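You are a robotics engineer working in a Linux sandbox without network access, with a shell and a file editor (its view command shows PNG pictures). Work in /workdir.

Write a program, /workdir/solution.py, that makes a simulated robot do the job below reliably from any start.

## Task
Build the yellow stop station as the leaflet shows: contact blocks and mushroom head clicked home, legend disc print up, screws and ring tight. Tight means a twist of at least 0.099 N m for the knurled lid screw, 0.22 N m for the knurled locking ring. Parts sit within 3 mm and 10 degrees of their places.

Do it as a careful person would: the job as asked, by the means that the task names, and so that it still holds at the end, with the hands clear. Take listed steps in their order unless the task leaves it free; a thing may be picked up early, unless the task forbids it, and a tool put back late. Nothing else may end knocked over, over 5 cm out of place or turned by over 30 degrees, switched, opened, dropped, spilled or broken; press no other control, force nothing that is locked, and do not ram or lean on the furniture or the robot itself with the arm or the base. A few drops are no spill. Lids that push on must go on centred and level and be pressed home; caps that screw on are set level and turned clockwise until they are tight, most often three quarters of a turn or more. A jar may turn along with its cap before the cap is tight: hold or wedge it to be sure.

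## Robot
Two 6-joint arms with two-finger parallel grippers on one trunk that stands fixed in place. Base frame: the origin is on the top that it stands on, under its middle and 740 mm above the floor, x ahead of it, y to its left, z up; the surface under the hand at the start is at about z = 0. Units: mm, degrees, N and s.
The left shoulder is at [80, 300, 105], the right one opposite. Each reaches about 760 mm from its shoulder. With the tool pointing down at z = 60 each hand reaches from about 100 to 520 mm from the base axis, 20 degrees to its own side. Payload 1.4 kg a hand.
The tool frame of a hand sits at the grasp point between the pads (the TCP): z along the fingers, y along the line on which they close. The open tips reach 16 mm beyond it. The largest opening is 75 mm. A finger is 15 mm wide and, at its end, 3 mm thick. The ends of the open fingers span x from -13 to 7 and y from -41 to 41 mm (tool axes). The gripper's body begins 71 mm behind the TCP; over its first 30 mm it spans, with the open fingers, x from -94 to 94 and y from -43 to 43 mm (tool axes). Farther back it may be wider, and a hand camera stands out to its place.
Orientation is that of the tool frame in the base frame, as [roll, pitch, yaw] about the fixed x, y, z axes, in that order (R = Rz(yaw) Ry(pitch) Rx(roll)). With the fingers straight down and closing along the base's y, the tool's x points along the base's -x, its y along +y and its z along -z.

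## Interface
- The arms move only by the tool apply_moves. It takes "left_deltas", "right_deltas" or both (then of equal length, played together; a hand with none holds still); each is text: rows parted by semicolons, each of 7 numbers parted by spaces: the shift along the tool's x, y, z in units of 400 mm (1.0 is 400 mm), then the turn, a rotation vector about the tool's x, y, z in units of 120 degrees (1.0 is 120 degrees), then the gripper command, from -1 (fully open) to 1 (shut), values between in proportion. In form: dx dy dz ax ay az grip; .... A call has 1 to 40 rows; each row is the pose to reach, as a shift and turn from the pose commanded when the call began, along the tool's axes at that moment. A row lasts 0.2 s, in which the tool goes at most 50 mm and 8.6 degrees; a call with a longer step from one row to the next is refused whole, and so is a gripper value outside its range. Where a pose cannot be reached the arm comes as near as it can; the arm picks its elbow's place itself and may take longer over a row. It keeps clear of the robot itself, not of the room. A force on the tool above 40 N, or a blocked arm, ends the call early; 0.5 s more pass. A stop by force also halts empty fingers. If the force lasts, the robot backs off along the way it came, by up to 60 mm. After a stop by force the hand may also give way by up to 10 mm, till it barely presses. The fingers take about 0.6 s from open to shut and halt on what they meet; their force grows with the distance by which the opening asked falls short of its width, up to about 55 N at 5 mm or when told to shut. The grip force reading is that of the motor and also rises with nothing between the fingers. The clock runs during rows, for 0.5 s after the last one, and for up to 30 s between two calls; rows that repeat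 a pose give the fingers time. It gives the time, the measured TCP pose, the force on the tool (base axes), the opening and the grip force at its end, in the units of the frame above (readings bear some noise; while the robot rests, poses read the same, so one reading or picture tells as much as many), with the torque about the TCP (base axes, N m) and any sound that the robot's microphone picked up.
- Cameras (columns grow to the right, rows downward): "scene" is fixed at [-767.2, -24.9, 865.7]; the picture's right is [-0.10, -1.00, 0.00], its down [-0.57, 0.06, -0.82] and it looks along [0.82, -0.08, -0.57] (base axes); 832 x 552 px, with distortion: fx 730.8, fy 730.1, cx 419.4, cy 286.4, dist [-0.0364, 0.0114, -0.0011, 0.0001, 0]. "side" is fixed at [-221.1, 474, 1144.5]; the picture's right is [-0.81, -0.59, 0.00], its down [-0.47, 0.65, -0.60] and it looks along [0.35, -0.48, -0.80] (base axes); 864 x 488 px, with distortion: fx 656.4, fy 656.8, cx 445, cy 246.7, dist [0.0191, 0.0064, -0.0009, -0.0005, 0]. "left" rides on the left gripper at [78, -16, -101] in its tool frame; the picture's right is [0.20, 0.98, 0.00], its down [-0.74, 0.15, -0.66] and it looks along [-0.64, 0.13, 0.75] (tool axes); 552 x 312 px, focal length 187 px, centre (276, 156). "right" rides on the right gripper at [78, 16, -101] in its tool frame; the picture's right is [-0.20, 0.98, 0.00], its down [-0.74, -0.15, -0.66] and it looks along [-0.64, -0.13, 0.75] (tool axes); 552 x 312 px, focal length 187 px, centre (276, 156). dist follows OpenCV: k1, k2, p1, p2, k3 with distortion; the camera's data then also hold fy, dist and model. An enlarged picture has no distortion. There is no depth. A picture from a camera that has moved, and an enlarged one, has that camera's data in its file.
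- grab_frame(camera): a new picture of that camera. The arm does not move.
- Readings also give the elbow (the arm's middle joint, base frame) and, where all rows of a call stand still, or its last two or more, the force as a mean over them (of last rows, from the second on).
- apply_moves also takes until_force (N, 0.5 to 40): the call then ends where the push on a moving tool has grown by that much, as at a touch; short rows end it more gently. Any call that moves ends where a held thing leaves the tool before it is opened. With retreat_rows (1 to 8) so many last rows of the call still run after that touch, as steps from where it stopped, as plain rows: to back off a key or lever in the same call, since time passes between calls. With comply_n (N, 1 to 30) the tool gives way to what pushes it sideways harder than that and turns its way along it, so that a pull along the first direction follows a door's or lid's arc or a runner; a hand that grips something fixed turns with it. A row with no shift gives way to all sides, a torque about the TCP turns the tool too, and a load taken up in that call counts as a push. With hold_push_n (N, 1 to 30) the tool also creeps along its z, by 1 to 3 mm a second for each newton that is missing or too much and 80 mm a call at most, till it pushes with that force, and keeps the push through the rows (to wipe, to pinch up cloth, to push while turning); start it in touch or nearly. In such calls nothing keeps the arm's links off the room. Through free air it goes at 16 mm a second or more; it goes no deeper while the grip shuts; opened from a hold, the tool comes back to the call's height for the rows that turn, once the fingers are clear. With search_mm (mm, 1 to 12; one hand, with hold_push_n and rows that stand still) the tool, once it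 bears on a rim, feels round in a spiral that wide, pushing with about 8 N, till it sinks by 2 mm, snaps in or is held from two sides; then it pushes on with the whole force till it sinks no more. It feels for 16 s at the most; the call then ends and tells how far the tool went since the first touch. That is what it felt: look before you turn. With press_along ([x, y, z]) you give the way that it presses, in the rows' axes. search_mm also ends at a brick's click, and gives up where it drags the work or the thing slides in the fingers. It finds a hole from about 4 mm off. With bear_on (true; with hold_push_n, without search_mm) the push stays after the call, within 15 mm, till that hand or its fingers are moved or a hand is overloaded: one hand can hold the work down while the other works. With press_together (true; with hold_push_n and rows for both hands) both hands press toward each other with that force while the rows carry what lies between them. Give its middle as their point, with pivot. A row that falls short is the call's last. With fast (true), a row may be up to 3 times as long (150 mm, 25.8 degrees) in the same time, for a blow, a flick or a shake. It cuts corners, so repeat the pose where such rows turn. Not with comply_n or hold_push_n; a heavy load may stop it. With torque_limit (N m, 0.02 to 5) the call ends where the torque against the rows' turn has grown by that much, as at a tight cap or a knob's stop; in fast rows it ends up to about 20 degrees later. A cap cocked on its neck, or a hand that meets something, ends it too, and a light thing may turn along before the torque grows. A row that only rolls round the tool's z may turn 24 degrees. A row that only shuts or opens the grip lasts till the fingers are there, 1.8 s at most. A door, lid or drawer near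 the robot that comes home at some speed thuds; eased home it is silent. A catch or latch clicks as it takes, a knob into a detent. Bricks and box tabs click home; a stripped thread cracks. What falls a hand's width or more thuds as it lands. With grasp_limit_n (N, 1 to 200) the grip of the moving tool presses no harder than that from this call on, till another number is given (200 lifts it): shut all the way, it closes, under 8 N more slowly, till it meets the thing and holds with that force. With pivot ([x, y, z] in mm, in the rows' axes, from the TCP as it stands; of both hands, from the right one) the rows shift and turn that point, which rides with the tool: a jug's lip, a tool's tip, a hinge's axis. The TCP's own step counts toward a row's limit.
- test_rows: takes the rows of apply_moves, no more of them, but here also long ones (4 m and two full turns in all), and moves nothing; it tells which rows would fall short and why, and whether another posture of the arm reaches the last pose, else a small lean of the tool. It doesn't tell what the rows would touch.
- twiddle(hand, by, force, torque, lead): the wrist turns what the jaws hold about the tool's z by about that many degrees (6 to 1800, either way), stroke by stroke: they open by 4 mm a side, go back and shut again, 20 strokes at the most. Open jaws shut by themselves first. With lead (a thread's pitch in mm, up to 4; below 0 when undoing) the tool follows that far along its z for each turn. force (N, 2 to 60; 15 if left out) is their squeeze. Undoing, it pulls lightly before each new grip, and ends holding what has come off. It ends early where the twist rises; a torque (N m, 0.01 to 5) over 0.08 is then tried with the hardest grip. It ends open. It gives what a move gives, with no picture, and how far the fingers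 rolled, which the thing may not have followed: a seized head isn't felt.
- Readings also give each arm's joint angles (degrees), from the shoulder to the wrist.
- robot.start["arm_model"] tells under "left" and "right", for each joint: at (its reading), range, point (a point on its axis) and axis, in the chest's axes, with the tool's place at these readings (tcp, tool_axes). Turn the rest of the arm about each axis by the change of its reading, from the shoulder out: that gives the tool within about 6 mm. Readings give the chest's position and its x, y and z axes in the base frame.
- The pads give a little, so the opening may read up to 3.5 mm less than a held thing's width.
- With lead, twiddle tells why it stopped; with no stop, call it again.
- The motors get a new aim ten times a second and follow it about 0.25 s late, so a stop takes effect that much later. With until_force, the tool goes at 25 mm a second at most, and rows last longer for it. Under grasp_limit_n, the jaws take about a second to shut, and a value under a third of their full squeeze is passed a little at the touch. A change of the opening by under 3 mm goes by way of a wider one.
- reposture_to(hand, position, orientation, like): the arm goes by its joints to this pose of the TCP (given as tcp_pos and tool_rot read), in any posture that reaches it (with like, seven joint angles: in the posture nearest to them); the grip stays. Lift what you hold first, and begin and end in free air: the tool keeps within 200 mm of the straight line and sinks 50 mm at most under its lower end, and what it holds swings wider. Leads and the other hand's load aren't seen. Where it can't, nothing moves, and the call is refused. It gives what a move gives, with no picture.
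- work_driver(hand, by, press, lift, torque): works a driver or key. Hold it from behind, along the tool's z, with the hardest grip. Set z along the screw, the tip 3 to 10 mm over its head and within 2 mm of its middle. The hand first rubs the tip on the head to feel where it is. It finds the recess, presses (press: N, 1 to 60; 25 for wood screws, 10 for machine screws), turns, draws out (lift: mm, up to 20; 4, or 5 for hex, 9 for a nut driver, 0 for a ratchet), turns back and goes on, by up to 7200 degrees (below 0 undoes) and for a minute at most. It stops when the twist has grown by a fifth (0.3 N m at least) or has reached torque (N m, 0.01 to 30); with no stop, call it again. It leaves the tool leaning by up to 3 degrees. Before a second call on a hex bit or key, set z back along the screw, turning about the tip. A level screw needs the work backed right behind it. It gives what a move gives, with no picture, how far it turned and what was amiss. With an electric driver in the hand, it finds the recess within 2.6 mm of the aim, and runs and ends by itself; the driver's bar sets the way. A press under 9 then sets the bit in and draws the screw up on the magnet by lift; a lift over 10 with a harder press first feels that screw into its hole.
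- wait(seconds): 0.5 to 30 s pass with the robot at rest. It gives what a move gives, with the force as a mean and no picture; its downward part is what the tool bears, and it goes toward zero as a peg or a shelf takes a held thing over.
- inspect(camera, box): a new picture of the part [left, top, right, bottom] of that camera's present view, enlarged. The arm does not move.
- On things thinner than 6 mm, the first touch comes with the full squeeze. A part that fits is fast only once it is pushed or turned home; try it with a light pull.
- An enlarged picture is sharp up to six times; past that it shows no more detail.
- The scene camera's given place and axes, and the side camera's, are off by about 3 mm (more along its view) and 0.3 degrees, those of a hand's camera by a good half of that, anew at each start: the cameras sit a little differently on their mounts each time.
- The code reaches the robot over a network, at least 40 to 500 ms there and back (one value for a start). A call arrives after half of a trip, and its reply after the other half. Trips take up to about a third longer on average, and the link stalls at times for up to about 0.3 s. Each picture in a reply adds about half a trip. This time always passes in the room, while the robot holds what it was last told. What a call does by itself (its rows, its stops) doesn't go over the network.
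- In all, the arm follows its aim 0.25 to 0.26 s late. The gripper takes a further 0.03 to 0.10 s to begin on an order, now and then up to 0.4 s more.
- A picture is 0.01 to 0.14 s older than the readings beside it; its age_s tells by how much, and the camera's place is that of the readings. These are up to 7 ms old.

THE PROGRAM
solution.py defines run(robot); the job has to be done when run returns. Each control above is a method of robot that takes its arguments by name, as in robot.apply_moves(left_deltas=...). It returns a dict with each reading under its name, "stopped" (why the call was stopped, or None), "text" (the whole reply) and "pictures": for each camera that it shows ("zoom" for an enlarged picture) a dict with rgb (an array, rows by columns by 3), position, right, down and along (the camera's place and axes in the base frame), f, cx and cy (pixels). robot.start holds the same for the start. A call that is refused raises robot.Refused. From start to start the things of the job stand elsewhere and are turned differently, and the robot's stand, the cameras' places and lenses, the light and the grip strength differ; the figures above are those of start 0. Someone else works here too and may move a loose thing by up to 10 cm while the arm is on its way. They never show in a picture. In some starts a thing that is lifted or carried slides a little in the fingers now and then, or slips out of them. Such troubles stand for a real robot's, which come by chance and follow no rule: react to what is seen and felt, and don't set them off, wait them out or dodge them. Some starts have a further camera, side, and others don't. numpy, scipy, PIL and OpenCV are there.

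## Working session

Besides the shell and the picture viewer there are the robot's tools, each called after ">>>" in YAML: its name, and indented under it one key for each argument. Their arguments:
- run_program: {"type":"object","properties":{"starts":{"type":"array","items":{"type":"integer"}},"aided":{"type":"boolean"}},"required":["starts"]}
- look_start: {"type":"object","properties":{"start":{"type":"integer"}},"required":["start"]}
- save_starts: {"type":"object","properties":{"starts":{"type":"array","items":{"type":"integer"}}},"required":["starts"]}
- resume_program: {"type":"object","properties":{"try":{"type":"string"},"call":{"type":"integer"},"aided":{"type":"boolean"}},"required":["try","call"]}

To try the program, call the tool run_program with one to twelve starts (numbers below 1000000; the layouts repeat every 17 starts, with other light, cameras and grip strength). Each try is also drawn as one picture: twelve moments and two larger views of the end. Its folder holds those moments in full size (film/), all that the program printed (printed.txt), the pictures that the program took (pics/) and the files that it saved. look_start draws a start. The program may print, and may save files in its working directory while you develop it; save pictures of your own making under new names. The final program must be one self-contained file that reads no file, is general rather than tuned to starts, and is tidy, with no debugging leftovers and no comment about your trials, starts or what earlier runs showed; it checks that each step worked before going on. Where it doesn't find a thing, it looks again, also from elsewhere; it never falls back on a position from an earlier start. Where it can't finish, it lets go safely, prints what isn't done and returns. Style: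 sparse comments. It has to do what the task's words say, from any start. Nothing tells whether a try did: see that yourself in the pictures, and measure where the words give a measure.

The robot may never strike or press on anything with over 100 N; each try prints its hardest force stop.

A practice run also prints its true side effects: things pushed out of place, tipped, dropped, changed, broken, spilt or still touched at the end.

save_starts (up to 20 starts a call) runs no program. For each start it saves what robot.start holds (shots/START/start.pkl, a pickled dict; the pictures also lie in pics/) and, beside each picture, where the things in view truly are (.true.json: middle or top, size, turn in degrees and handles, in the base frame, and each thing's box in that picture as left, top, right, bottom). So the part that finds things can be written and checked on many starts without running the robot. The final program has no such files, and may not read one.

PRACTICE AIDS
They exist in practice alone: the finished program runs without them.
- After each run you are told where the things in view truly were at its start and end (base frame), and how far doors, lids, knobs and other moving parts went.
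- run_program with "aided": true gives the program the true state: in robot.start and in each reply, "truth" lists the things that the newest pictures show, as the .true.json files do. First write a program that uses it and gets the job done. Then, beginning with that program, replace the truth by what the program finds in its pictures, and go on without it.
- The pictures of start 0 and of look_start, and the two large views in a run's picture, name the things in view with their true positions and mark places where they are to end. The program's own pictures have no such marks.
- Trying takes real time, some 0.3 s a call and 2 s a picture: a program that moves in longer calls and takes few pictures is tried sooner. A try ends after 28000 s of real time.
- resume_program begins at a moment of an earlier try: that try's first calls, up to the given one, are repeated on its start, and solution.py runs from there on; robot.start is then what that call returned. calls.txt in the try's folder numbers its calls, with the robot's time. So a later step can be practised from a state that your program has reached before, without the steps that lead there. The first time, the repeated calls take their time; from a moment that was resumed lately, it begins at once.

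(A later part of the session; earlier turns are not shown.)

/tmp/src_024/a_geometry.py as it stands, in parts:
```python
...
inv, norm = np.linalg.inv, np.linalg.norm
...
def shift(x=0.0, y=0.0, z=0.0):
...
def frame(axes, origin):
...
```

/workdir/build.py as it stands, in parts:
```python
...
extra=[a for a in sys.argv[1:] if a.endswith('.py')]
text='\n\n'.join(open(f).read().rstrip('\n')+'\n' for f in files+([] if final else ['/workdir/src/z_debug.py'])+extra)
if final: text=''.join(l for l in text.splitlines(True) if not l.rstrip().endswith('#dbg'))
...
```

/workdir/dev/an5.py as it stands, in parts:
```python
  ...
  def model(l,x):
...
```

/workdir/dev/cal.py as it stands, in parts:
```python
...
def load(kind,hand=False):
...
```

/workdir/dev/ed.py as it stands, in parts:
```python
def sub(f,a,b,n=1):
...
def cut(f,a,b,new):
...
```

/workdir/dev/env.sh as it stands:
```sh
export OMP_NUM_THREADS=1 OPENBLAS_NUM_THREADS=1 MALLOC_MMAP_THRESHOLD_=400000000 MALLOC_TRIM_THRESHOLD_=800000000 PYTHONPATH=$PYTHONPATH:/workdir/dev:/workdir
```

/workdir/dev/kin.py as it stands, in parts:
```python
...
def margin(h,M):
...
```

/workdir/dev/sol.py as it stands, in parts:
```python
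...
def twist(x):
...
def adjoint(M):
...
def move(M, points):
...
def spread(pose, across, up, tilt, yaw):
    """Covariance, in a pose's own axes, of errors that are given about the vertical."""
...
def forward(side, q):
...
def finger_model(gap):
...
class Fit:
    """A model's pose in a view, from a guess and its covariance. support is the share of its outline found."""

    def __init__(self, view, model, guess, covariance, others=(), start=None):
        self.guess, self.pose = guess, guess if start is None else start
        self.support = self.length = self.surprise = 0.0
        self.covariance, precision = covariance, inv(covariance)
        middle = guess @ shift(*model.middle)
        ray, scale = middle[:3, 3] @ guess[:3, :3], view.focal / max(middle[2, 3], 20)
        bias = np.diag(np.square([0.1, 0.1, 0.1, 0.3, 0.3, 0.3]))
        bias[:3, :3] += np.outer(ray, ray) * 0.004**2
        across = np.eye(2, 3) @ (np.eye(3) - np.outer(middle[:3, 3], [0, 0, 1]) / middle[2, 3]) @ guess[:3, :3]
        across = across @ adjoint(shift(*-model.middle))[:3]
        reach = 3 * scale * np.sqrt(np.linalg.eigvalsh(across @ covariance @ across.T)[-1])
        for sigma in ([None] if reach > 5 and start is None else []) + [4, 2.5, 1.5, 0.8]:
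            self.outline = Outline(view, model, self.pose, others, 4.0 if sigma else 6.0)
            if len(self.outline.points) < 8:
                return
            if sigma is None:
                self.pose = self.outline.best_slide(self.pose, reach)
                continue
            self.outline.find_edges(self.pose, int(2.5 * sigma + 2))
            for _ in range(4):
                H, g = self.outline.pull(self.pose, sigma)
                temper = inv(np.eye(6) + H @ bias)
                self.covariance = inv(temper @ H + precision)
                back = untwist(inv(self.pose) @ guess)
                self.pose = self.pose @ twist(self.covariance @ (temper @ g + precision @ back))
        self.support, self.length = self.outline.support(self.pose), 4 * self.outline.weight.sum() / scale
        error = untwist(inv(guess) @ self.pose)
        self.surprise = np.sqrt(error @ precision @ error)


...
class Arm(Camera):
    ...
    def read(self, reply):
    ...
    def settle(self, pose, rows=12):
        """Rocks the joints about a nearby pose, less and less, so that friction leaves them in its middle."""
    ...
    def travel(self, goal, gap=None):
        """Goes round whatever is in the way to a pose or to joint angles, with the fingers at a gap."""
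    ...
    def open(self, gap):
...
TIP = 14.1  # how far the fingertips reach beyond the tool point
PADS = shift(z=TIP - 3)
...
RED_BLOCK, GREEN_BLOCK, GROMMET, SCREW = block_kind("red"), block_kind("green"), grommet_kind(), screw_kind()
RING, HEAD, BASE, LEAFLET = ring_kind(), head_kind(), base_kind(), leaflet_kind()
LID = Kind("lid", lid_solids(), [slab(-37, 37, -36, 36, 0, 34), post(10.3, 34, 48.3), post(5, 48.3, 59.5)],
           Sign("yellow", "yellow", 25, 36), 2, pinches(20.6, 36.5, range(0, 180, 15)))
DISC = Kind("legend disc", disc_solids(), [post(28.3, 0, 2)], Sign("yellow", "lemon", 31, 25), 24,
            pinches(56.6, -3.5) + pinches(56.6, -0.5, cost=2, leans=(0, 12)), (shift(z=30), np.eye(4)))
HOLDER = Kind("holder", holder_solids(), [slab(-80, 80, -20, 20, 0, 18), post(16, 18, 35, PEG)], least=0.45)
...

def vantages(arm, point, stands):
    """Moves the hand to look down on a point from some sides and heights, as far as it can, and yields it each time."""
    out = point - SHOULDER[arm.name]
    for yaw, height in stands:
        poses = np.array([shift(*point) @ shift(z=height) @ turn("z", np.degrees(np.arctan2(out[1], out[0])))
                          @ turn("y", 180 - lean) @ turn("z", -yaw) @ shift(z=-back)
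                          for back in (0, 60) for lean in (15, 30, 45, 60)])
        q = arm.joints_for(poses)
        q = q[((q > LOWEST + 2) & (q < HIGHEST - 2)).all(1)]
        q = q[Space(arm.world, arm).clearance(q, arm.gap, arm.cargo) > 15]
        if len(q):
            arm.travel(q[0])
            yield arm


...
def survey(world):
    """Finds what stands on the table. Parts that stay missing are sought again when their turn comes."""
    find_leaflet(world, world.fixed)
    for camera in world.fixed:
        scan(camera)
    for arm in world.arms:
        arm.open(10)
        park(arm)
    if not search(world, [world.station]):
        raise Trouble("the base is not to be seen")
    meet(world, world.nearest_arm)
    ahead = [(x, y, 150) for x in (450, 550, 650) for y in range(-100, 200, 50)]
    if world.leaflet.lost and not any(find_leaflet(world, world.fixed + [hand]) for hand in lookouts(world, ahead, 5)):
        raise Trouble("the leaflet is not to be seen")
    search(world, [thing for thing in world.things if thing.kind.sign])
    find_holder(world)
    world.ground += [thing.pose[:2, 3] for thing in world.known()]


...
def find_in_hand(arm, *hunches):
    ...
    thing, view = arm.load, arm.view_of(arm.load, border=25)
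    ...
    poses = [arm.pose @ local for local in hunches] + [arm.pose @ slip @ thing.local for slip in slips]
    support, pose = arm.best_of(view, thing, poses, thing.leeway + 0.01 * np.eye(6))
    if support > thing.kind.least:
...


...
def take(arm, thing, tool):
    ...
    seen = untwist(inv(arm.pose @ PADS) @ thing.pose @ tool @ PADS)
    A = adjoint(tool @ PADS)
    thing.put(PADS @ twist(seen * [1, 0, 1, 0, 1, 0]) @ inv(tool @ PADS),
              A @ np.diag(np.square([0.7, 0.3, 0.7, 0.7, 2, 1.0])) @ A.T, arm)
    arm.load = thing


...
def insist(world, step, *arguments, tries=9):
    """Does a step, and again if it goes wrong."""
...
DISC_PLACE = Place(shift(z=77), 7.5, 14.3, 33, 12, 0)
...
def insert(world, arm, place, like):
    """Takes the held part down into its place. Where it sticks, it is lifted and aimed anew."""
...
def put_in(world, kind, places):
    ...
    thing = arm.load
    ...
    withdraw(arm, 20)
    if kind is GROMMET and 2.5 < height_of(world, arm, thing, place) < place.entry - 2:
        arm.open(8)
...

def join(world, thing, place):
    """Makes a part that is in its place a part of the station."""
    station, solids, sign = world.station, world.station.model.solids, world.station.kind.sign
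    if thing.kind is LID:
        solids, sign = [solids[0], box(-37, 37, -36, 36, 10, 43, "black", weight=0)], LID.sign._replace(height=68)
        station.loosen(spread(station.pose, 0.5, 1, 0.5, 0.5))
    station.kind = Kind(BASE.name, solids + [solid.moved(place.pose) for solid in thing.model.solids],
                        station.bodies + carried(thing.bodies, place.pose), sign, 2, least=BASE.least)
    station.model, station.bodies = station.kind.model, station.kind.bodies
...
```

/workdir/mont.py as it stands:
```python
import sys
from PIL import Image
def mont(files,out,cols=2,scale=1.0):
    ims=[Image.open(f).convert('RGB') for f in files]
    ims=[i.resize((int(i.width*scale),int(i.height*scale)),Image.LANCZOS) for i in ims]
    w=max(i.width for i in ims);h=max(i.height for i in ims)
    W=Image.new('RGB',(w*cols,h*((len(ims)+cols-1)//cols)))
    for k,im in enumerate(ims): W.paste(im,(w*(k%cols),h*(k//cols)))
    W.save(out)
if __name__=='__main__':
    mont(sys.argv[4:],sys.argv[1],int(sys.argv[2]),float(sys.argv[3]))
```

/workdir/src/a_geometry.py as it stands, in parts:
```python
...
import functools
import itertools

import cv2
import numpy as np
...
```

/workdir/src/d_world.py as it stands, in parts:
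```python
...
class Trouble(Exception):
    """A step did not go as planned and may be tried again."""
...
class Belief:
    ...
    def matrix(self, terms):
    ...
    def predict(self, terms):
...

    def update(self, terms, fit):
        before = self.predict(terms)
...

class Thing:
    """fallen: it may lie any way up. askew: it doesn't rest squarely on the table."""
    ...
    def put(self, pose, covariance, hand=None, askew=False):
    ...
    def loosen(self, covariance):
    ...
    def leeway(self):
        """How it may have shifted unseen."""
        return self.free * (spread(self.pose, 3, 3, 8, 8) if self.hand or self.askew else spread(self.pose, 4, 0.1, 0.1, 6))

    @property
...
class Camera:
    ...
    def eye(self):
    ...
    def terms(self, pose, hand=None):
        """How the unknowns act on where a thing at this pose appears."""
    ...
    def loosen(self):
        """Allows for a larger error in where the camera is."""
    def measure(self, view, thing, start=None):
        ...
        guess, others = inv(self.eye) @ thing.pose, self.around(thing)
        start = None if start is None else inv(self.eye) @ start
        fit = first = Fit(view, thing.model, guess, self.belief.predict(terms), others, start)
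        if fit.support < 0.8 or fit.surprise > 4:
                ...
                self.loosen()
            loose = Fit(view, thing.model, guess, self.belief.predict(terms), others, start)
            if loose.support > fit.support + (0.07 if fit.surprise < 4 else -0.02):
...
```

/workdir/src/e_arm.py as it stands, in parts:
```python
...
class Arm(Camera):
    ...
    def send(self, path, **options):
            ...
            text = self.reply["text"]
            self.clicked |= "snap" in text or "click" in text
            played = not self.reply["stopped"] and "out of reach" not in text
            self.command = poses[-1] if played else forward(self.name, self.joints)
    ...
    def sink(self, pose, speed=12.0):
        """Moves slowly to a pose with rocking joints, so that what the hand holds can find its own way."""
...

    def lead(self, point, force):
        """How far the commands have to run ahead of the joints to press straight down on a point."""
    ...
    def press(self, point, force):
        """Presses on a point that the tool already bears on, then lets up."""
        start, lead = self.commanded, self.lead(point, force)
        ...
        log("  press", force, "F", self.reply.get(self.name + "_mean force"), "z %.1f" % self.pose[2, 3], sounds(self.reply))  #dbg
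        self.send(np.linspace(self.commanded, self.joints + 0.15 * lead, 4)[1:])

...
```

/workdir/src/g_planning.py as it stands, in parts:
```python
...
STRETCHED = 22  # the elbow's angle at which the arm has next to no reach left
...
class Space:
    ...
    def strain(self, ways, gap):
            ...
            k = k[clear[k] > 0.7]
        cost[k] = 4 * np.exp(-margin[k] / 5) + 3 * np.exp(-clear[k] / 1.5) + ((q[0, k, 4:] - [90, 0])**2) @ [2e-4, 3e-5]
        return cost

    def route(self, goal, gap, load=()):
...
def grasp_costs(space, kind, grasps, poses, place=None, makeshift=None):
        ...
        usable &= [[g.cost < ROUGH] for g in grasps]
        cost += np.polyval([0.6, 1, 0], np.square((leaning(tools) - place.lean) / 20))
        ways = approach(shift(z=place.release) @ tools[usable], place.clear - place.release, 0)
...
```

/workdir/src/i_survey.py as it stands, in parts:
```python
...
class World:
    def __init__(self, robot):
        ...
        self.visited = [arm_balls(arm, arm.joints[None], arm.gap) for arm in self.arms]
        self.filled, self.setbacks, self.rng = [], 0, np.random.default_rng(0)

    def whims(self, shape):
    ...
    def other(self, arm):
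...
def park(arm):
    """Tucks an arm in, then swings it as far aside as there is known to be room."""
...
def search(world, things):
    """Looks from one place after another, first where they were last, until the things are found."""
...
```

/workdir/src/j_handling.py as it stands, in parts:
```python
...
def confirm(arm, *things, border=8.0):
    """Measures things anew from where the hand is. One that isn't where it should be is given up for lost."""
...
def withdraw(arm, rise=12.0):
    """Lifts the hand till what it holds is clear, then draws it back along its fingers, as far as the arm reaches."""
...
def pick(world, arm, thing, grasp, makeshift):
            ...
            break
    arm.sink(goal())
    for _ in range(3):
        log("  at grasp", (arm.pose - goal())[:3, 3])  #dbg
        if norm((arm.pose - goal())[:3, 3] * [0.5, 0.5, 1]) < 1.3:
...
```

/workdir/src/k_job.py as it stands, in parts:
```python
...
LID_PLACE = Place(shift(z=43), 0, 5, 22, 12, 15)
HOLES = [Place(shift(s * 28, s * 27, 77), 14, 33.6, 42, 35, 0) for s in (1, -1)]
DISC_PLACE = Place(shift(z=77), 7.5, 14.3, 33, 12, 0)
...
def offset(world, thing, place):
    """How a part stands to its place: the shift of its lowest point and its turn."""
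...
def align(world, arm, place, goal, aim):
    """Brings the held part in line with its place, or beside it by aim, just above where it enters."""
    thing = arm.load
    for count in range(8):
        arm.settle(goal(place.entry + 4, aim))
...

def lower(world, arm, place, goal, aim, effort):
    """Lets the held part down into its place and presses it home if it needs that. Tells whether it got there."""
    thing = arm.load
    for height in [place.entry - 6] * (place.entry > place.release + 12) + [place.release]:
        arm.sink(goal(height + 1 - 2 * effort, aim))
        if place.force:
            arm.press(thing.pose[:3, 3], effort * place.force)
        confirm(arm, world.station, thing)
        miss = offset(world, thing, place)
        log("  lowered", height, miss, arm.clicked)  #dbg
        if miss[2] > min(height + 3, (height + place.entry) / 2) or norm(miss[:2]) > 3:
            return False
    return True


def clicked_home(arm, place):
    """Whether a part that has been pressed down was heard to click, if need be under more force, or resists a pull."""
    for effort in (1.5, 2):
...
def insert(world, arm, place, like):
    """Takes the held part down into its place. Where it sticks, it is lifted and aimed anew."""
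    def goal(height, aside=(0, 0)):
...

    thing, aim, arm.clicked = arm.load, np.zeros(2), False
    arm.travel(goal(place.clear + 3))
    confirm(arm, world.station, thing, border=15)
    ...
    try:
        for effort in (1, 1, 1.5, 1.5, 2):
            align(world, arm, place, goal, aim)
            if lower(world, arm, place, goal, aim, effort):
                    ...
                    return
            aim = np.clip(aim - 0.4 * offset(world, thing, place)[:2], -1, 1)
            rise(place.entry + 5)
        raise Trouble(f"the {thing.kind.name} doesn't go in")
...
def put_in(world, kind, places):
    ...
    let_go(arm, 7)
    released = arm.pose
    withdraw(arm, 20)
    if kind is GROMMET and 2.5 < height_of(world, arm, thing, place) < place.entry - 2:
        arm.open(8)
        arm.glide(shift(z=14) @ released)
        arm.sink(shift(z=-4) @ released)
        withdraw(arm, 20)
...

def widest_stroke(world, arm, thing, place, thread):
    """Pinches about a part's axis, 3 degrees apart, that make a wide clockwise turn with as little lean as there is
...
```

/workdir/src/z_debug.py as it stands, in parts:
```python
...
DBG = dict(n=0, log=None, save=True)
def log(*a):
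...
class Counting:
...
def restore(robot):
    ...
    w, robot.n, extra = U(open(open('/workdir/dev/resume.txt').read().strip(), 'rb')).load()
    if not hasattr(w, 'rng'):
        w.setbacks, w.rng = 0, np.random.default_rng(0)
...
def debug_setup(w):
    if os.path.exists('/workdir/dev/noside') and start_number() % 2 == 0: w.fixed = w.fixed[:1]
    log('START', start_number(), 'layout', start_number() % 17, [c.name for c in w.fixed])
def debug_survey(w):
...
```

```bash
cd /workdir && sed -n 327,400p runs/036_start1116/log.txt | cut -c1-330 | grep -v 'stops so'; sed -n 412,450p runs/036_start1116/calls.txt | tr '\n' ';'
```

```text
CHECKPOINT 412 DONE screw t=698
  plan legend disc [ 611.61 -304.89   30.01] right total 5.4 direct lean 22 w 56.6 0 None tilt -0.00 up [ 0. -0.  1.] 
    rec right legend disc [ 611.6  -304.89   31.02] merit 0.95 [ 615.55 -305.38   31.17] up [ 0. -0.  1.] 
  fit167 right legend disc ok LOOSE s=0.92 z=1.0 len=165 [ 3.88 -0.46  1.27 -0.03 -0.24 -0.01]
  fit168 right legend disc ok LOOSE s=0.88 z=0.8 len=157 [ 2.33 -0.12  1.25 -0.08 -0.02 -0.08]
  fit169 right legend disc ok LOOSE s=0.89 z=1.1 len=159 [ 4.09 -0.88  1.36 -0.05  0.07 -0.09]
  STOP right 712.9 stopped in row 4 (right hand): the force on the tool passed its limit at 40 N (the readings are from after the stop); the commanded pose is now the measured one [] [-1.6, -0.2, -3.1]
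  fit170 right legend disc ok LOOSE s=0.72 z=4.0 len=150 [ 7.9   1.79  7.73  0.23 -0.78 -0.  ]
TROUBLE a pose is out of reach t=713
    rec right ring [684. -96.  10.] merit 0.00
    rec right ring [ 588. -333.   10.] merit 0.00
    rec right ring [ 660. -270.   10.] merit 0.00
    best_of holder [0.04 0.11 0.15 0.13 0.09 0.07 0.06 0.05 0.04 0.04]
  fit171 scene holder ok s=0.15 z=1.3 len=239 [ 2.48 -1.34  1.15  0.04  0.16  1.21]
    best_of holder [0.18 0.18 0.41 0.22 0.17 0.14 0.14 0.15 0.12 0.07]
  fit172 right holder ok s=0.41 z=2.9 len=339 [ 0.97 -7.15 -2.   -0.09  0.13 -2.62]
  plan legend disc [ 626.27 -304.62   30.05] right total 5.6 direct lean 32 w 56.6 0 None tilt 0.00 up [0. 0. 1.] 
    rec right legend disc [ 626.27 -304.62   31.06] merit 0.80 [ 611.87 -306.66   28.56] up [ 0. -0.  1.] 
  fit173 right legend disc ok LOOSE s=0.89 z=2.7 len=176 [-14.1   -2.18  -1.58  -0.07  -0.15  -0.02]
TROUBLE the legend disc has been moved t=724
    rec right ring [ 609. -168.   10.] merit 0.00
    rec right ring [ 579. -333.   10.] merit 0.00
    rec right ring [ 681. -312.   10.] merit 0.00
    best_of holder [0.1  0.13 0.23 0.64 0.62 0.18 0.08 0.05 0.04 0.03]
  fit174 scene holder ok s=0.64 z=1.1 len=237 [-1.41 -0.89 -0.12  0.45 -0.11  0.35]
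    best_of holder [0.13 0.14 0.76 0.76 0.76 0.22 0.13 0.12 0.07 0.06]
  fit175 right holder ok s=0.76 z=2.3 len=330 [-1.8   3.95  0.52 -0.08 -0.09 -3.48]
  plan legend disc [ 614.16 -306.26   30.03] right total 7.0 direct lean 22 w 56.6 0 None tilt -0.00 up [ 0. -0.  1.] 
    rec right legend disc [ 614.16 -306.26   31.03] merit 0.95 [ 616.34 -306.52   30.99] up [ 0. -0.  1.] 
  fit176 right legend disc ok s=0.92 z=1.5 len=169 [ 2.21 -0.24  0.98 -0.04 -0.08 -0.01]
  fit177 right legend disc ok s=0.87 z=3.7 len=158 [ 0.93  0.89  1.58 -0.04 -0.01  0.03]
  fit178 right legend disc ok s=0.83 z=3.0 len=161 [ 0.85 -0.    0.45 -0.01 -0.   -0.02]
  fit179 right legend disc ok LOOSE s=0.90 z=0.8 len=161 [ 2.5   1.42 -0.43 -0.06  0.24 -0.08]
  at grasp [-0.07 -0.16 -1.57]
  at grasp [-2.01 -0.21 -5.38]
  at grasp [-0.94 -0.29 -5.67]
  shut 55.1 56.6 53.8
  STOP right 756.5 stopped in row 11 (right hand): the force on the tool passed its limit at 40 N (the readings are from after the stop); the commanded pose is now the measured one [] [7.3, 0.7, 1.9]
  fit180 right legend disc(held) ok s=0.87 z=1.7 len=147 [-0.12 -0.12  0.71  0.25 -2.48  0.  ]
  target 0 4.1
  fit181 right base ok LOOSE s=0.72 z=4.6 len=484 [ 8.21  9.08 -8.55  0.88 -0.74  0.19]
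  fit182 right legend disc(held) ok s=0.84 z=0.4 len=148 [ 0.05 -0.   -0.01  0.04  0.1   0.  ]
  fit183 right base ok LOOSE s=0.81 z=3.7 len=290 [-4.86 -8.81  6.82 -0.01 -0.13 -0.  ]
  fit184 right legend disc(held) ok s=0.90 z=0.4 len=147 [-0.12  0.01  0.09 -0.01  0.04 -0.  ]
  fit185 right base ok s=0.81 z=1.3 len=357 [-0.35  1.01 -0.03  0.12 -0.03 -0.15]
  fit186 right legend disc(held) ok s=0.92 z=0.3 len=144 [-0.09  0.01  0.07 -0.01  0.04 -0.  ]
  miss [ 0.2  -0.85 19.65 -0.18  0.2   0.07]
  fit187 right base ok s=0.82 z=0.6 len=349 [-0.37  0.26  0.05  0.03 -0.01 -0.09]
  fit188 right legend disc(held) ok s=0.94 z=0.3 len=148 [-0.07  0.    0.07 -0.01  0.02 -0.  ]
  miss [-0.17 -0.32 18.66 -0.16  0.18  0.12]
  fit189 right base ok s=0.82 z=1.2 len=390 [-0.14  0.44 -0.27  0.04 -0.   -0.06]
412 698.6 s inspect;413 699.4 s inspect;414 703.1 s apply_moves;415 704.1 s apply_moves;416 704.1 s inspect;417 704.3 s inspect;418 706.0 s apply_moves;419 708.4 s apply_moves;420 708.5 s inspect;421 711.1 s apply_moves;422 711.1 s inspect;423 712.9 s apply_moves;424 713.0 s inspect;425 713.3 s inspect;426 713.7 s inspect;427 713.9 s inspect;428 714.0 s inspect;429 714.2 s inspect;430 716.9 s apply_moves;431 719.0 s apply_moves;432 719.1 s inspect;433 719.2 s inspect;434 719.4 s inspect;435 719.5 s inspect;436 723.0 s apply_moves;437 724.0 s apply_moves;438 724.0 s inspect;439 724.2 s inspect;440 724.5 s inspect;441 724.8 s inspect;442 725.0 s inspect;443 725.1 s inspect;444 725.3 s inspect;445 727.8 s apply_moves;446 728.8 s apply_moves;447 728.8 s inspect;448 729.0 s inspect;449 729.1 s inspect;450 729.2 s inspect;
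```

```bash
cd /workdir && . dev/env.sh && cat > dev/x27.py <<'EOF'
_ds = debug_send
def debug_send(arm, played):
    _ds(arm, played); q = np.delete(arm.reply[arm.name + '_joint angles'], 2)
    log('     read', q, 'mine', arm.joints, 'cmd', arm.commanded, 'F', arm.reply[arm.name + '_contact_force'])
def run(robot):
    robot = Counting(robot); world = restore(robot)[0]
    arm = world.nearest_arm; B = world.belief
    for n in ('mount', 'offsets', 'stand', 'sag'): k = getattr(arm, n); log(n, B.mean[k], np.sqrt(np.diag(B.covariance)[k]))
    try: insist(world, fetch, DISC, [DISC_PLACE], tries=3)
    except Trouble as t: log('failed', t)
    for n in ('mount', 'offsets', 'stand', 'sag'): k = getattr(arm, n); log(n, B.mean[k], np.sqrt(np.diag(B.covariance)[k]))
EOF
echo /workdir/runs/036_start1116/ck_412.pkl > dev/resume.txt; python3 build.py dev/x27.py
```

```text
2177 lines
```

>>> resume_program:
  try: "runs/036_start1116"
  call: 412
  aided: true

```text
start 1116: the program ran to its end; ended at 722 s after 19 calls; force stops 2, the hardest at 40 N; side effects: sb legend is still touched; picture: runs/040_start1116/film.png
truly, at the start (base frame, mm): stop station base middle [403.0, -191.0, 24.0], turned 134.0 degrees; cable grommet middle [353.0, -16.0, 10.0], turned 43.0 degrees; cable grommet middle [334.0, -247.0, 10.0], turned 132.0 degrees; stop station lid middle [300.0, -324.0, 30.0], turned -174.0 degrees; legend disc middle [616.0, -300.0, 31.0], turned -44.0 degrees; contact block middle [204.0, -299.0, 22.0], turned -143.0 degrees; contact block middle [307.0, -106.0, 22.0], turned -49.0 degrees; contact block middle [236.0, -263.0, 22.0], turned -148.0 degrees; knurled lid screw middle [217.0, -199.0, 8.0], turned -45.0 degrees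; knurled lid screw middle [538.0, -345.0, 8.0], turned 61.0 degrees; knurled locking ring middle [467.0, -300.0, 5.0], turned 164.0 degrees; mushroom head middle [188.0, 41.0, 11.0], turned 78.0 degrees; screw holder middle [584.0, -269.0, 18.0], turned -44.0 degrees; stop station leaflet middle [508.0, 30.0, 133.0], turned -43.0 degrees
truly, at the end (base frame, mm): stop station base middle [402.0, -191.0, 24.0], turned 135.0 degrees; cable grommet middle [372.0, -147.0, 18.0], turned -60.0 degrees; cable grommet middle [427.0, -217.0, 32.0], turned 135.0 degrees; stop station lid middle [401.0, -191.0, 73.0], turned 135.0 degrees; legend disc middle [615.0, -301.0, 36.0], turned -43.0 degrees; contact block middle [414.0, -204.0, 35.0], turned 134.0 degrees; contact block middle [402.0, -191.0, 35.0], turned -45.0 degrees; contact block middle [390.0, -179.0, 35.0], turned 134.0 degrees; knurled lid screw middle [441.0, -192.0, 67.0], turned 65.0 degrees; knurled lid screw middle [363.0, -190.0, 67.0], turned 64.0 degrees; knurled locking ring middle [467.0, -300.0, 5.0], turned 164.0 degrees; mushroom head middle [188.0, 41.0, 11.0], turned 78.0 degrees; screw holder middle [584.0, -269.0, 18.0], turned -44.0 degrees; stop station leaflet middle [508.0, 30.0, 133.0], turned -43.0 degrees
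```

```bash
cd /workdir && cut -c1-210 $(ls -d runs/*_start1116 | tail -1)/log.txt | grep -v ' rec \|best_of' | head -50
```

```text
mount [ 1.19  2.11 -5.4  -0.29  0.05 -0.05] [0.24 0.18 0.18 0.06 0.1  0.11]
offsets [ 0.22 -0.76  1.05  2.91  1.79  0.73] [0.24 0.16 0.19 0.19 0.08 0.16]
stand [10.43 -0.39 -4.67] [1.49 1.58 0.85]
sag [0.14] [0.06]
  plan legend disc [ 611.61 -304.89   30.01] right total 5.4 direct lean 22 w 56.6 0 None tilt -0.00 up [ 0. -0.  1.] 
     read [ 0.  53.9 34.4 65.4 88.8 -1.1] mine [-0.02 53.95 34.21 65.46 88.76 -1.09] cmd [-0.63 54.47 34.16 65.56 87.76 -0.84] F [-0.1, 0.8, -0.8]
     read [ 0.  54.1 33.4 66.  88.7 -1. ] mine [ 0.04 53.96 33.85 65.71 88.73 -0.95] cmd [-0.32 54.46 33.87 65.31 88.06 -0.96] F [-6.0, 0.6, -1.2]
  fit001 right legend disc ok LOOSE s=0.93 z=1.1 len=166 [ 3.93 -1.08  1.25 -0.15 -0.22 -0.07] ERR  -0.6  -5.7   0.0 tilt 0.0/0 
     read [-0.5 57.8 32.8 63.2 88.6 -1.1] mine [-0.54 57.69 32.98 63.05 88.55 -1.11] cmd [-1.05 59.13 31.57 63.04 88.   -0.77] F [-3.2, 0.3, 0.1]
     read [-0.6 58.7 32.1 63.7 88.5 -1.3] mine [-0.61 58.46 32.56 63.51 88.45 -1.37] cmd [-0.75 58.6  32.27 63.48 88.31 -0.87] F [0.1, 0.2, 0.6]
  fit002 right legend disc ok s=0.89 z=3.0 len=159 [ 1.3  -0.54  1.04  0.02  0.08 -0.13] ERR   2.4  -5.6   0.0 tilt 0.1/0 
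     read [-0.7 60.6 27.5 66.3 88.4 -1. ] mine [-0.76 60.57 27.61 66.15 88.34 -0.95] cmd [-0.81 59.86 29.6  64.97 88.3  -0.8 ] F [-3.7, -0.6, -0.9]
  fit003 right legend disc ok LOOSE s=0.89 z=1.0 len=158 [ 3.78 -0.06  1.3  -0.05 -0.07 -0.08] ERR   5.3  -5.2   0.0 tilt 0.1/0 
  STOP right 710.1 stopped in row 7 (right hand): the force on the tool passed its limit at 40 N (the readings are from after the stop); the commanded pose is now the measured one [] [-6.1, -1.1, -2.2]
     read [-0.8 63.9 26.5 68.3 87.8 -0.6] mine [-0.79 64.06 26.3  68.47 87.75 -0.64] cmd [-0.79 64.06 26.3  68.47 87.75 -0.64] F [-6.1, -1.1, -2.2]
  fit004 right legend disc ok LOOSE s=0.81 z=3.4 len=151 [-1.19  1.19 -6.42 -0.    1.28 -0.09] ERR   3.8  -4.4   0.0 tilt 0.0/0 
     read [-0.8 61.3 29.1 63.8 88.7 -0.6] mine [-0.75 61.24 29.15 63.72 88.72 -0.59] cmd [-0.59 63.01 27.08 65.33 88.64 -0.51] F [-8.3, 0.6, -2.1]
  at grasp [ 2.22 -1.9   7.36]
     read [-0.8 60.9 30.2 63.1 88.5 -0.6] mine [-0.77 61.07 29.93 63.22 88.51 -0.6 ] cmd [-0.66 62.52 28.11 64.77 88.37 -0.6 ] F [-6.6, -0.2, -1.7]
  at grasp [ 2.01 -1.5   5.23]
     read [-0.8 61.4 29.3 63.8 88.5 -0.5] mine [-0.8  61.55 29.01 63.96 88.44 -0.54] cmd [-0.66 62.38 28.36 64.61 88.36 -0.61] F [4.4, 0.4, 0.7]
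  at grasp [ 1.47 -1.5   4.73]
     read [-0.6 61.3 29.9 63.6 88.5 -0.5] mine [-0.63 61.18 30.22 63.41 88.47 -0.48] cmd [-0.66 62.22 28.64 64.44 88.35 -0.62] F [-1.5, 0.3, -1.7]
     read [-0.7 61.2 28.7 64.  88.4 -0.6] mine [-0.7  61.24 28.56 64.02 88.39 -0.63] cmd [-0.64 61.72 29.26 63.97 88.41 -0.55] F [-5.3, 0.0, -0.3]
  shut 55.1 56.6 53.6
  STOP right 722.2 stopped in row 6 (right hand): the force on the tool passed its limit at 40 N (the readings are from after the stop); the commanded pose is now the measured one [] [7.7, -0.3, -0.1]
     read [-0.8 62.7 25.7 65.8 88.5 -0.6] mine [-0.85 62.46 26.13 65.52 88.42 -0.58] cmd [-0.85 62.46 26.13 65.52 88.42 -0.58] F [7.7, -0.3, -0.1]
  fit005 right legend disc(held) ok LOOSE s=0.90 z=3.6 len=146 [ 2.38 -0.13 10.88  0.53 -3.73  0.  ] ERR   7.5  -4.9   5.5 tilt 3.4/3 
  target 0 5.8
mount [ 1.17  2.09 -5.42 -0.3   0.06 -0.05] [0.24 0.18 0.18 0.06 0.1  0.11]
offsets [ 0.23 -0.75  1.06  2.91  1.78  0.72] [0.23 0.16 0.19 0.19 0.08 0.16]
stand [10.51 -0.41 -4.6 ] [1.48 1.57 0.85]
sag [0.17] [0.06]
```

```bash
cd /workdir && . dev/env.sh && cat > /tmp/t.py <<'EOF'
import sys, json, glob; sys.path.insert(0,'dev')
exec(open('dev/sol.py').read())
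d='runs/040_start1116/pics/'
Q=[[0.04,53.96,33.85,65.71,88.73,-0.95],[-0.61,58.46,32.56,63.51,88.45,-1.37],[-0.76,60.57,27.61,66.15,88.34,-0.95],[-0.79,64.06,26.3,68.47,87.75,-0.64],[-0.85,62.46,26.13,65.52,88.42,-0.58]]
for f in sorted(glob.glob(d+'*zoom.json')):
    j=json.load(open(f)); print(f[-14:], {k:j[k] for k in j if k in('position','along','age_s','f')})
for q in Q:
    M=forward('right',np.array(q)); print(move(M,[[78,16,-101]]), M[:3,:3]@[-0.64,-0.13,0.75])
EOF
python3 /tmp/t.py; ls runs/040_start1116/pics
```

```text
/462_zoom.json {'position': [279.7, -175.8, 211.6], 'along': [0.6778, -0.0968, -0.7289], 'f': 432.7, 'age_s': 0.106}
/463_zoom.json {'position': [166.3, 404.4, 894.0], 'along': [0.1516, -0.5859, -0.7961], 'f': 677.8, 'age_s': 0.093}
/466_zoom.json {'position': [488.4, -284.7, 150.3], 'along': [0.9149, -0.1046, -0.3899], 'f': 460.2, 'age_s': 0.086}
/467_zoom.json {'position': [488.4, -284.7, 150.2], 'along': [0.9149, -0.1046, -0.3899], 'f': 584.2, 'age_s': 0.096}
/470_zoom.json {'position': [500.4, -289.7, 119.9], 'along': [0.9073, -0.1084, -0.4062], 'f': 769.1, 'age_s': 0.092}
/472_zoom.json {'position': [502.9, -289.9, 123.7], 'along': [0.908, -0.1135, -0.4034], 'f': 759.1, 'age_s': 0.116}
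/474_zoom.json {'position': [498.5, -289.5, 103.8], 'along': [0.8704, -0.1105, -0.4798], 'f': 847.1, 'age_s': 0.084}
/482_zoom.json {'position': [507.9, -289.1, 113.3], 'along': [0.9062, -0.1185, -0.406], 'f': 749.3, 'age_s': 0.092}
[[ 488.49 -284.28  150.83]] [ 0.91 -0.1  -0.39]
[[ 500.41 -289.85  120.78]] [ 0.9 -0.1 -0.4]
[[ 503.   -290.02  124.44]] [ 0.9  -0.11 -0.4 ]
[[ 499.09 -288.87  105.6 ]] [ 0.87 -0.11 -0.47]
[[ 508.43 -290.09  114.9 ]] [ 0.9  -0.12 -0.4 ]
462_zoom.json
462_zoom.png
463_zoom.json
463_zoom.png
466_zoom.json
466_zoom.png
467_zoom.json
467_zoom.png
470_zoom.json
470_zoom.png
472_zoom.json
472_zoom.png
474_zoom.json
474_zoom.png
482_zoom.json
482_zoom.png
```

```bash
cd /workdir && . dev/env.sh && F=runs/040_start1116/fits; python3 mont.py /tmp/m.png 2 1.2 $F/002.jpg $F/003.jpg $F/004.jpg $F/005.jpg
```

```text
(no output)
```

View /tmp/m.png

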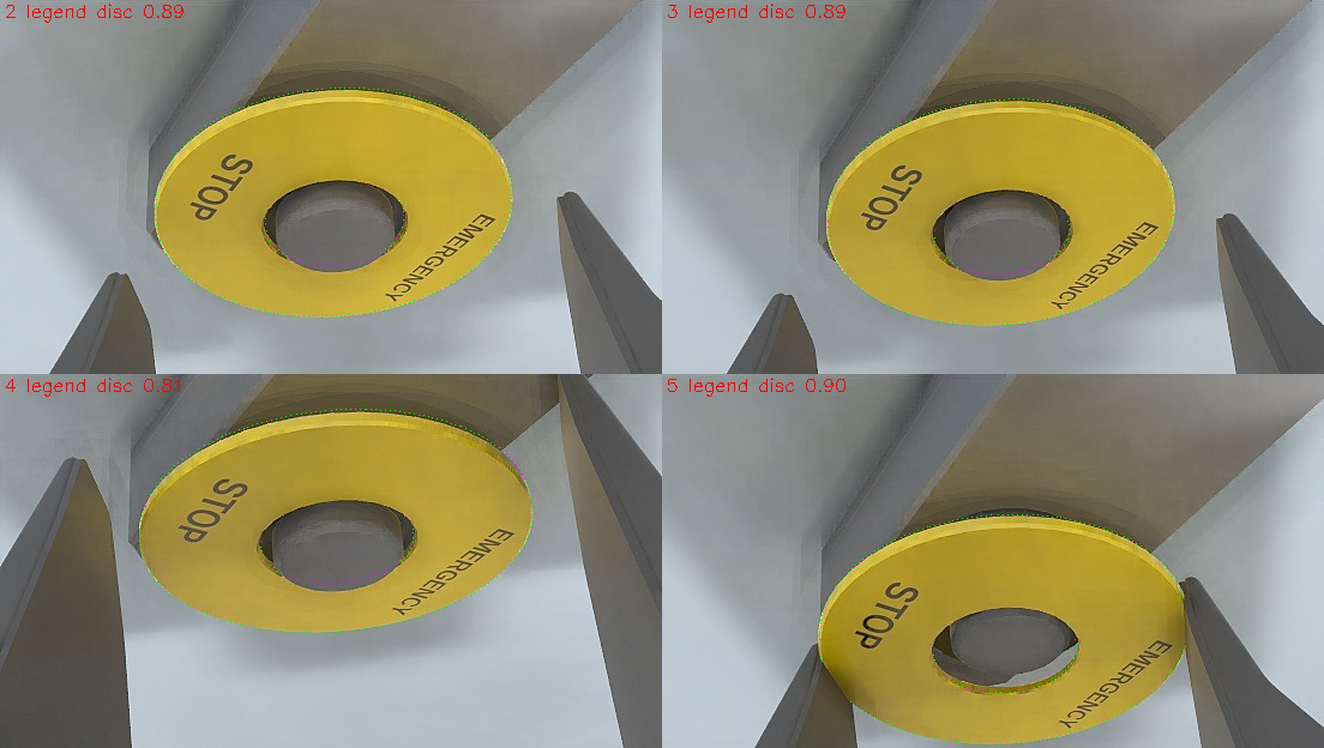

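```bash
cd /workdir && . dev/env.sh && rm -rf old/src_ctx6 && cp -r src old/src_ctx6 && grep -h "SOUND\|heard" runs/03*/log.txt | grep -o "heard[^']*" | sort | uniq -c; python3 - <<'EOF'
from ed import *
# planning costs
sub('g_planning.py', "        cost[k] = 4 * np.exp(-margin[k] / 5) + 3 * np.exp(-clear[k] / 1.5) + ((q[0, k, 4:] - [90, 0])**2) @ [2e-4, 3e-5]\n",
"""        cost[k] = 4 * np.exp(-margin[k] / 5) + 3 * np.exp(-clear[k] / 1.5) + ((q[0, k, 4:] - [90, 0])**2) @ [2e-4, 3e-5]
        cost[k] += 20 * np.exp((STRETCHED - q[:, k, 2].min(0)) / 6)
""")
sub('g_planning.py', "np.polyval([0.6, 1, 0], np.square", "np.polyval([1.5, 0, 1, 0], np.square")
sub('k_job.py', "14, 33.6, 42, 35, 0)", "14, 33.6, 42, 40, 0)")
# scalar observation, table touch
sub('d_world.py', """    def update(self, terms, fit):""", """    def observe(self, row, miss, sigma):
        pull = self.covariance @ row
        self.mean += pull * miss / (row @ pull + sigma**2)
        self.covariance -= np.outer(pull, pull) / (row @ pull + sigma**2)

    def update(self, terms, fit):""")
sub('e_arm.py', """    def lead(self, point, force):""", """    def lowest_tip(self, pose):
        return min(move(pose, list(itertools.product((6, -6), (self.gap / 2, -self.gap / 2), [TIP]))), key=lambda p: p[2])

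    def feel_table(self, pose):
        \"\"\"Touches the table under a pose with the fingertips, which tells how high the hand is.\"\"\"
        for depth in (3, 6):
            self.sink(shift(z=-depth - self.lowest_tip(pose)[2]) @ pose)
            tip = self.lowest_tip(self.pose)
            log("  table", depth, tip[2])  #dbg
            if tip[2] > 1.5 - depth:
                return self.belief.observe(self.belief.matrix(self.terms(shift(*tip))[1:])[2], tip[2], 0.3)

    def lead(self, point, force):""")
sub('j_handling.py', """    arm.sink(goal())
    for _ in range(3):
        log("  at grasp\"""", """    if arm.lowest_tip(goal())[2] < 1.5 and abs(goal()[2, 1]) < 0.2:
        arm.feel_table(goal())
    arm.sink(goal())
    for _ in range(3):
        log("  at grasp\"""")
# sounds
sub('e_arm.py', """            self.clicked |= "snap" in text or "click" in text
""", """            self.clicked |= bool(re.search(r"heard:.*(snap|click)", text))
            self.world.popped |= bool(re.search(r"heard:.*pop", text))
""")
sub('a_geometry.py', "import itertools\n", "import itertools\nimport re\n")
sub('i_survey.py', "        self.filled, self.setbacks, self.rng = [], 0, np.random.default_rng(0)\n",
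 "        self.filled, self.latched, self.popped = [], [], False\n        self.setbacks, self.rng = 0, np.random.default_rng(0)\n")
sub('z_debug.py', "    if not hasattr(w, 'rng'):", "    if not hasattr(w, 'popped'): w.popped, w.latched = False, []\n    if not hasattr(w, 'rng'):")
sub('e_arm.py', '"""Presses on a point that the tool already bears on, then lets up."""', '"""Presses on a point that the tool already bears on, then lets up to a light push."""')
sub('e_arm.py', "self.joints + 0.15 * lead, 4)", "self.joints + 0.3 * lead, 4)")
# insertion
cut('k_job.py', "def lower(world", "def clicked_home", '''def lower(world, arm, place, goal, aim, effort):
    """Lets the held part down into its place and presses it home if it needs that. Tells whether it got there."""
    thing = arm.load
    for height in [place.entry - 8] * (place.entry > place.release + 12) + [place.release]:
        arm.sink(goal(height + 1 - 2 * effort, aim))
        if place.force:
            arm.press(thing.pose[:3, 3], effort * place.force)
        confirm(arm, world.station, thing)
        miss = offset(world, thing, place)
        log("  lowered", height, miss, arm.clicked)  #dbg
        if miss[2] > (height + place.entry) / 2 + 2 * arm.clicked or norm(miss[:2]) > 6:
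            return False
        aim = miss[:2]
    return True


''')
sub('k_job.py', '"""Takes the held part down into its place. Where it sticks, it is lifted and aimed anew."""',
 '"""Takes the held part down into its place. Where it sticks, it is lifted and aimed nearer or farther, as that\n    is the direction in which the camera measures worst."""')
sub('k_job.py', "    thing, aim, arm.clicked = arm.load, np.zeros(2), False\n", "    thing = arm.load\n")
sub('k_job.py', """        for effort in (1, 1, 1.5, 1.5, 2):
            align(""", """        for farther, effort in ((0, 1), (1, 1), (-1, 1.3), (2, 1.3), (-2, 1.6)):
            ray = (thing.middle - arm.eye[:3, 3]) @ world.station.pose[:3, :3]
            aim, arm.clicked = farther * ray[:2] / (0.6 * norm(ray) + abs(ray[2])), False
            align(""")
sub('k_job.py', "            aim = np.clip(aim - 0.4 * offset(world, thing, place)[:2], -1, 1)\n", "")
sub('k_job.py', """    released = arm.pose
    withdraw(arm, 20)
""", """    released = arm.pose
    withdraw(arm, 20)
    if place.force:
        top = frame(released[:3, :3], move(world.station.pose @ place.pose, [(0, 0, kind.model.solids[0].points[:, 2].max())])[0])
        world.latched = [] if kind is LID else world.latched + [(arm, inv(world.station.pose) @ top, place.force)]
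""")
sub('k_job.py', "def widest_stroke(", '''def press_home(world):
    """Presses with the fingertips on every part that has been clicked in and isn't covered yet."""
    for arm, top, force in world.latched:
        def goal(height):
            pose = world.station.pose @ top
            return shift(*pose[:3, 3] - arm.lowest_tip(pose) + [0, 0, height]) @ pose @ shift(y=side * arm.gap / 2)

        park(world.other(arm))
        arm.open(14)
        side = np.sign((arm.lowest_tip(world.station.pose @ top) @ inv(world.station.pose @ top)[:3, :3].T)[1])
    world.popped = False


def widest_stroke(''')
EOF
```

```text
     10 heard: pop
     61 heard: snap
```

```bash
cd /workdir && . dev/env.sh && python3 - <<'EOF'
from ed import *
cut('k_job.py', "def press_home(", "def widest_stroke(", '''def press_home(world):
    """Presses with the fingertips on every part that has been clicked in and isn't covered yet."""
    find_station(world)
    for arm, tool, force in world.latched:
        park(world.other(arm))
        arm.travel(shift(z=20) @ world.station.pose @ tool, 14)
        confirm(arm, world.station, border=15)
        arm.settle(shift(z=6) @ world.station.pose @ tool)
        arm.sink(shift(z=-1) @ world.station.pose @ tool)
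        arm.press((arm.pose @ PADS)[:3, 3], 1.3 * force)
        withdraw(arm)
    world.popped = False


''')
cut('k_job.py', "    if place.force:\n        top = frame(", "    if kind is GROMMET and", '''    if arm.clicked:
        top = move(world.station.pose @ place.pose, [(0, 0, kind.model.solids[0].points[:, 2].max())])[0]
        tips_on_top = frame(released[:3, :3], top) @ shift(np.clip(60 * released[2, 0], -6, 6), 0, -TIP)
        world.latched.append((arm, inv(world.station.pose) @ tips_on_top, place.force))
''')
sub('k_job.py', "    if arm.clicked:\n        top", "    if place.force:\n        top")
sub('k_job.py', "        station.loosen(spread(station.pose, 0.5, 1, 0.5, 0.5))\n", "        station.loosen(spread(station.pose, 0.5, 1, 0.5, 0.5))\n        world.latched = []\n")
sub('k_job.py', "        join(world, thing, place)\n", "        join(world, thing, place)\n        if world.popped:\n            insist(world, press_home, tries=3)\n")
sub('k_job.py', """    if not search(world, [world.station]):
        raise Trouble("the base is not to be seen")
""", "    find_station(world)\n")
sub('j_handling.py', """        if not search(world, [world.station]):
            raise Trouble("the base is not to be seen")
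""", "        find_station(world)\n")
sub('i_survey.py', """    if not search(world, [world.station]):
        raise Trouble("the base is not to be seen")
""", "    find_station(world)\n")
sub('i_survey.py', "def vantages(", '''def find_station(world):
    if not search(world, [world.station]):
        raise Trouble("the base is not to be seen")


def vantages(''')
# held parts
sub('d_world.py', """        return self.free * (spread(self.pose, 3, 3, 8, 8) if self.hand or self.askew else spread(self.pose, 4, 0.1, 0.1, 6))
""", """        if self.hand:
            return self.free * between_pads(self.local, [2.5, 0.4, 2.5, 1.5, 7, 1.5])
        return self.free * (spread(self.pose, 3, 3, 8, 8) if self.askew else spread(self.pose, 4, 0.1, 0.1, 6))
""")
sub('d_world.py', "class Thing:", '''def between_pads(local, sigmas):
    """Covariance, in a held part's own axes, of errors that are given about the pads."""
    A = adjoint(inv(local) @ PADS)
    return A @ np.diag(np.square(sigmas)) @ A.T


class Thing:''')
sub('j_handling.py', """    A = adjoint(tool @ PADS)
    thing.put(PADS @ twist(seen * [1, 0, 1, 0, 1, 0]) @ inv(tool @ PADS),
              A @ np.diag(np.square([0.7, 0.3, 0.7, 0.7, 2, 1.0])) @ A.T, arm)
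""", """    local = PADS @ twist(seen * [1, 0, 1, 0, 1, 0]) @ inv(tool @ PADS)
    thing.put(local, between_pads(local, [0.7, 0.3, 0.7, 0.7, 1.5, 1]), arm)
""")
sub('j_handling.py', "thing.leeway + 0.01 * np.eye(6))", "spread(thing.pose, 3, 3, 8, 8) * thing.free + 0.01 * np.eye(6))")
sub('c_vision.py', '''support is the share of its outline found."""

    def __init__(self, view, model, guess, covariance, others=(), start=None):''', '''support is the share of its outline found.
    blur is how many mm larger or smaller than its model the thing may look."""

    def __init__(self, view, model, guess, covariance, others=(), start=None, blur=0.2):''')
sub('c_vision.py', "np.outer(ray, ray) * 0.004**2", "np.outer(ray, ray) * (blur / model.size)**2")
sub('d_world.py', """        start = None if start is None else inv(self.eye) @ start
        fit = first = Fit(view, thing.model, guess, self.belief.predict(terms), others, start)""", """        start, blur = None if start is None else inv(self.eye) @ start, 0.8 if thing.hand else 0.2
        fit = first = Fit(view, thing.model, guess, self.belief.predict(terms), others, start, blur)""")
sub('d_world.py', "loose = Fit(view, thing.model, guess, self.belief.predict(terms), others, start)", "loose = Fit(view, thing.model, guess, self.belief.predict(terms), others, start, blur)")
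sub('z_debug.py', "    log('START'", "    DBG['depth'] = DBG['dump'] = os.path.exists('/workdir/dev/dump')\n    log('START'")
EOF
python3 build.py && python3 -c "
exec(open('dev/sol.py').read())
for k in (RED_BLOCK,GROMMET,SCREW,RING,HEAD,LID,DISC,BASE,HOLDER): print(k.name, round(k.model.size,1))
print(finger_model(40).size)"; cat dev/tplan.py
```

```text
2223 lines
red block 28.0
grommet 14.9
screw 24.8
ring 16.5
mushroom head 20.4
lid 58.5
legend disc 28.4
base 92.9
holder 82.1
113.83709852240614
exec(open('/workdir/dev/sol.py').read());exec(open('/workdir/dev/stub.py').read())
import sys
class R: pass
for s in map(int,sys.argv[1:]):
    r=R();r.start=pickle.load(open(f'/workdir/shots/{s}/start.pkl','rb'));w=World(r);populate(w,s%17);w.belief.mean[w.arms[0].stand]=[float(os.environ.get('DX',0)),float(os.environ.get('DY',0)),0];t0=time.time()
    for a in w.arms: a.joints=TUCKED+[-30 if a.name=='right' else 10,0,0,0,0,0]
    min(w.arms,key=lambda a:norm(w.station.middle-SHOULDER[a.name])).met=True
    print('== layout',s,w.station.pose[:2,3]);out=[]
    for kind,places in STEPS:
        th=min([t for t in w.things if t.kind is kind],key=lambda t:norm(t.middle-w.station.middle));places=vacant(w,places);o=kind.name[:5];pl=None
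        for k in range(5):
            try:
                L=[];log=lambda *a:L.append(a);arm,g,sk,direct=choose_grasp(w,th,places);arm.met=True
                P=th.pose;arm.joints,q0=arm.joints_for(P@g.pose),arm.joints;th.put(inv(arm.pose)@P,np.eye(6),arm);arm.load=th;arm.gap=g.width;arm.chances=3*direct
                pl,M=choose_place(w,arm,places) if direct else (None,None)
                if not pl: M=choose_stopover(w,arm,places)
            except Trouble as e: o+=' FAIL@'+str(th.pose[:2,3])+str(e);arm.load=None;break
            finally: arm.load=None;arm.joints=q0
            o+=' %s%s/%s%s'%(arm.name[0],L[0][4][6:],L[0][6][5:],('*' if g.cost>=ROUGH else '')+(str(sk) if any(sk) else '')+('>%s'%L[1][2] if pl else ''))
            if pl: break
            th.put(shift(z=-kind.bottom(M))@M,np.eye(6))
        if kind in THREADS and pl:
            th.put(w.station.pose@pl.pose,np.eye(6));L=[];log=lambda *a:L.append(a)
            try: tl,en=widest_stroke(w,w.nearest_arm,th,pl,THREADS[kind]);o+=' st%d/%d'%(3*len(tl),leaning(tl[0]))
            except Trouble as e: o+=' NOSTROKE'
        join(w,th,pl or places[0]);out.append(o)
    print('  ',' | '.join(out),'%.0fs'%(time.time()-t0))
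```

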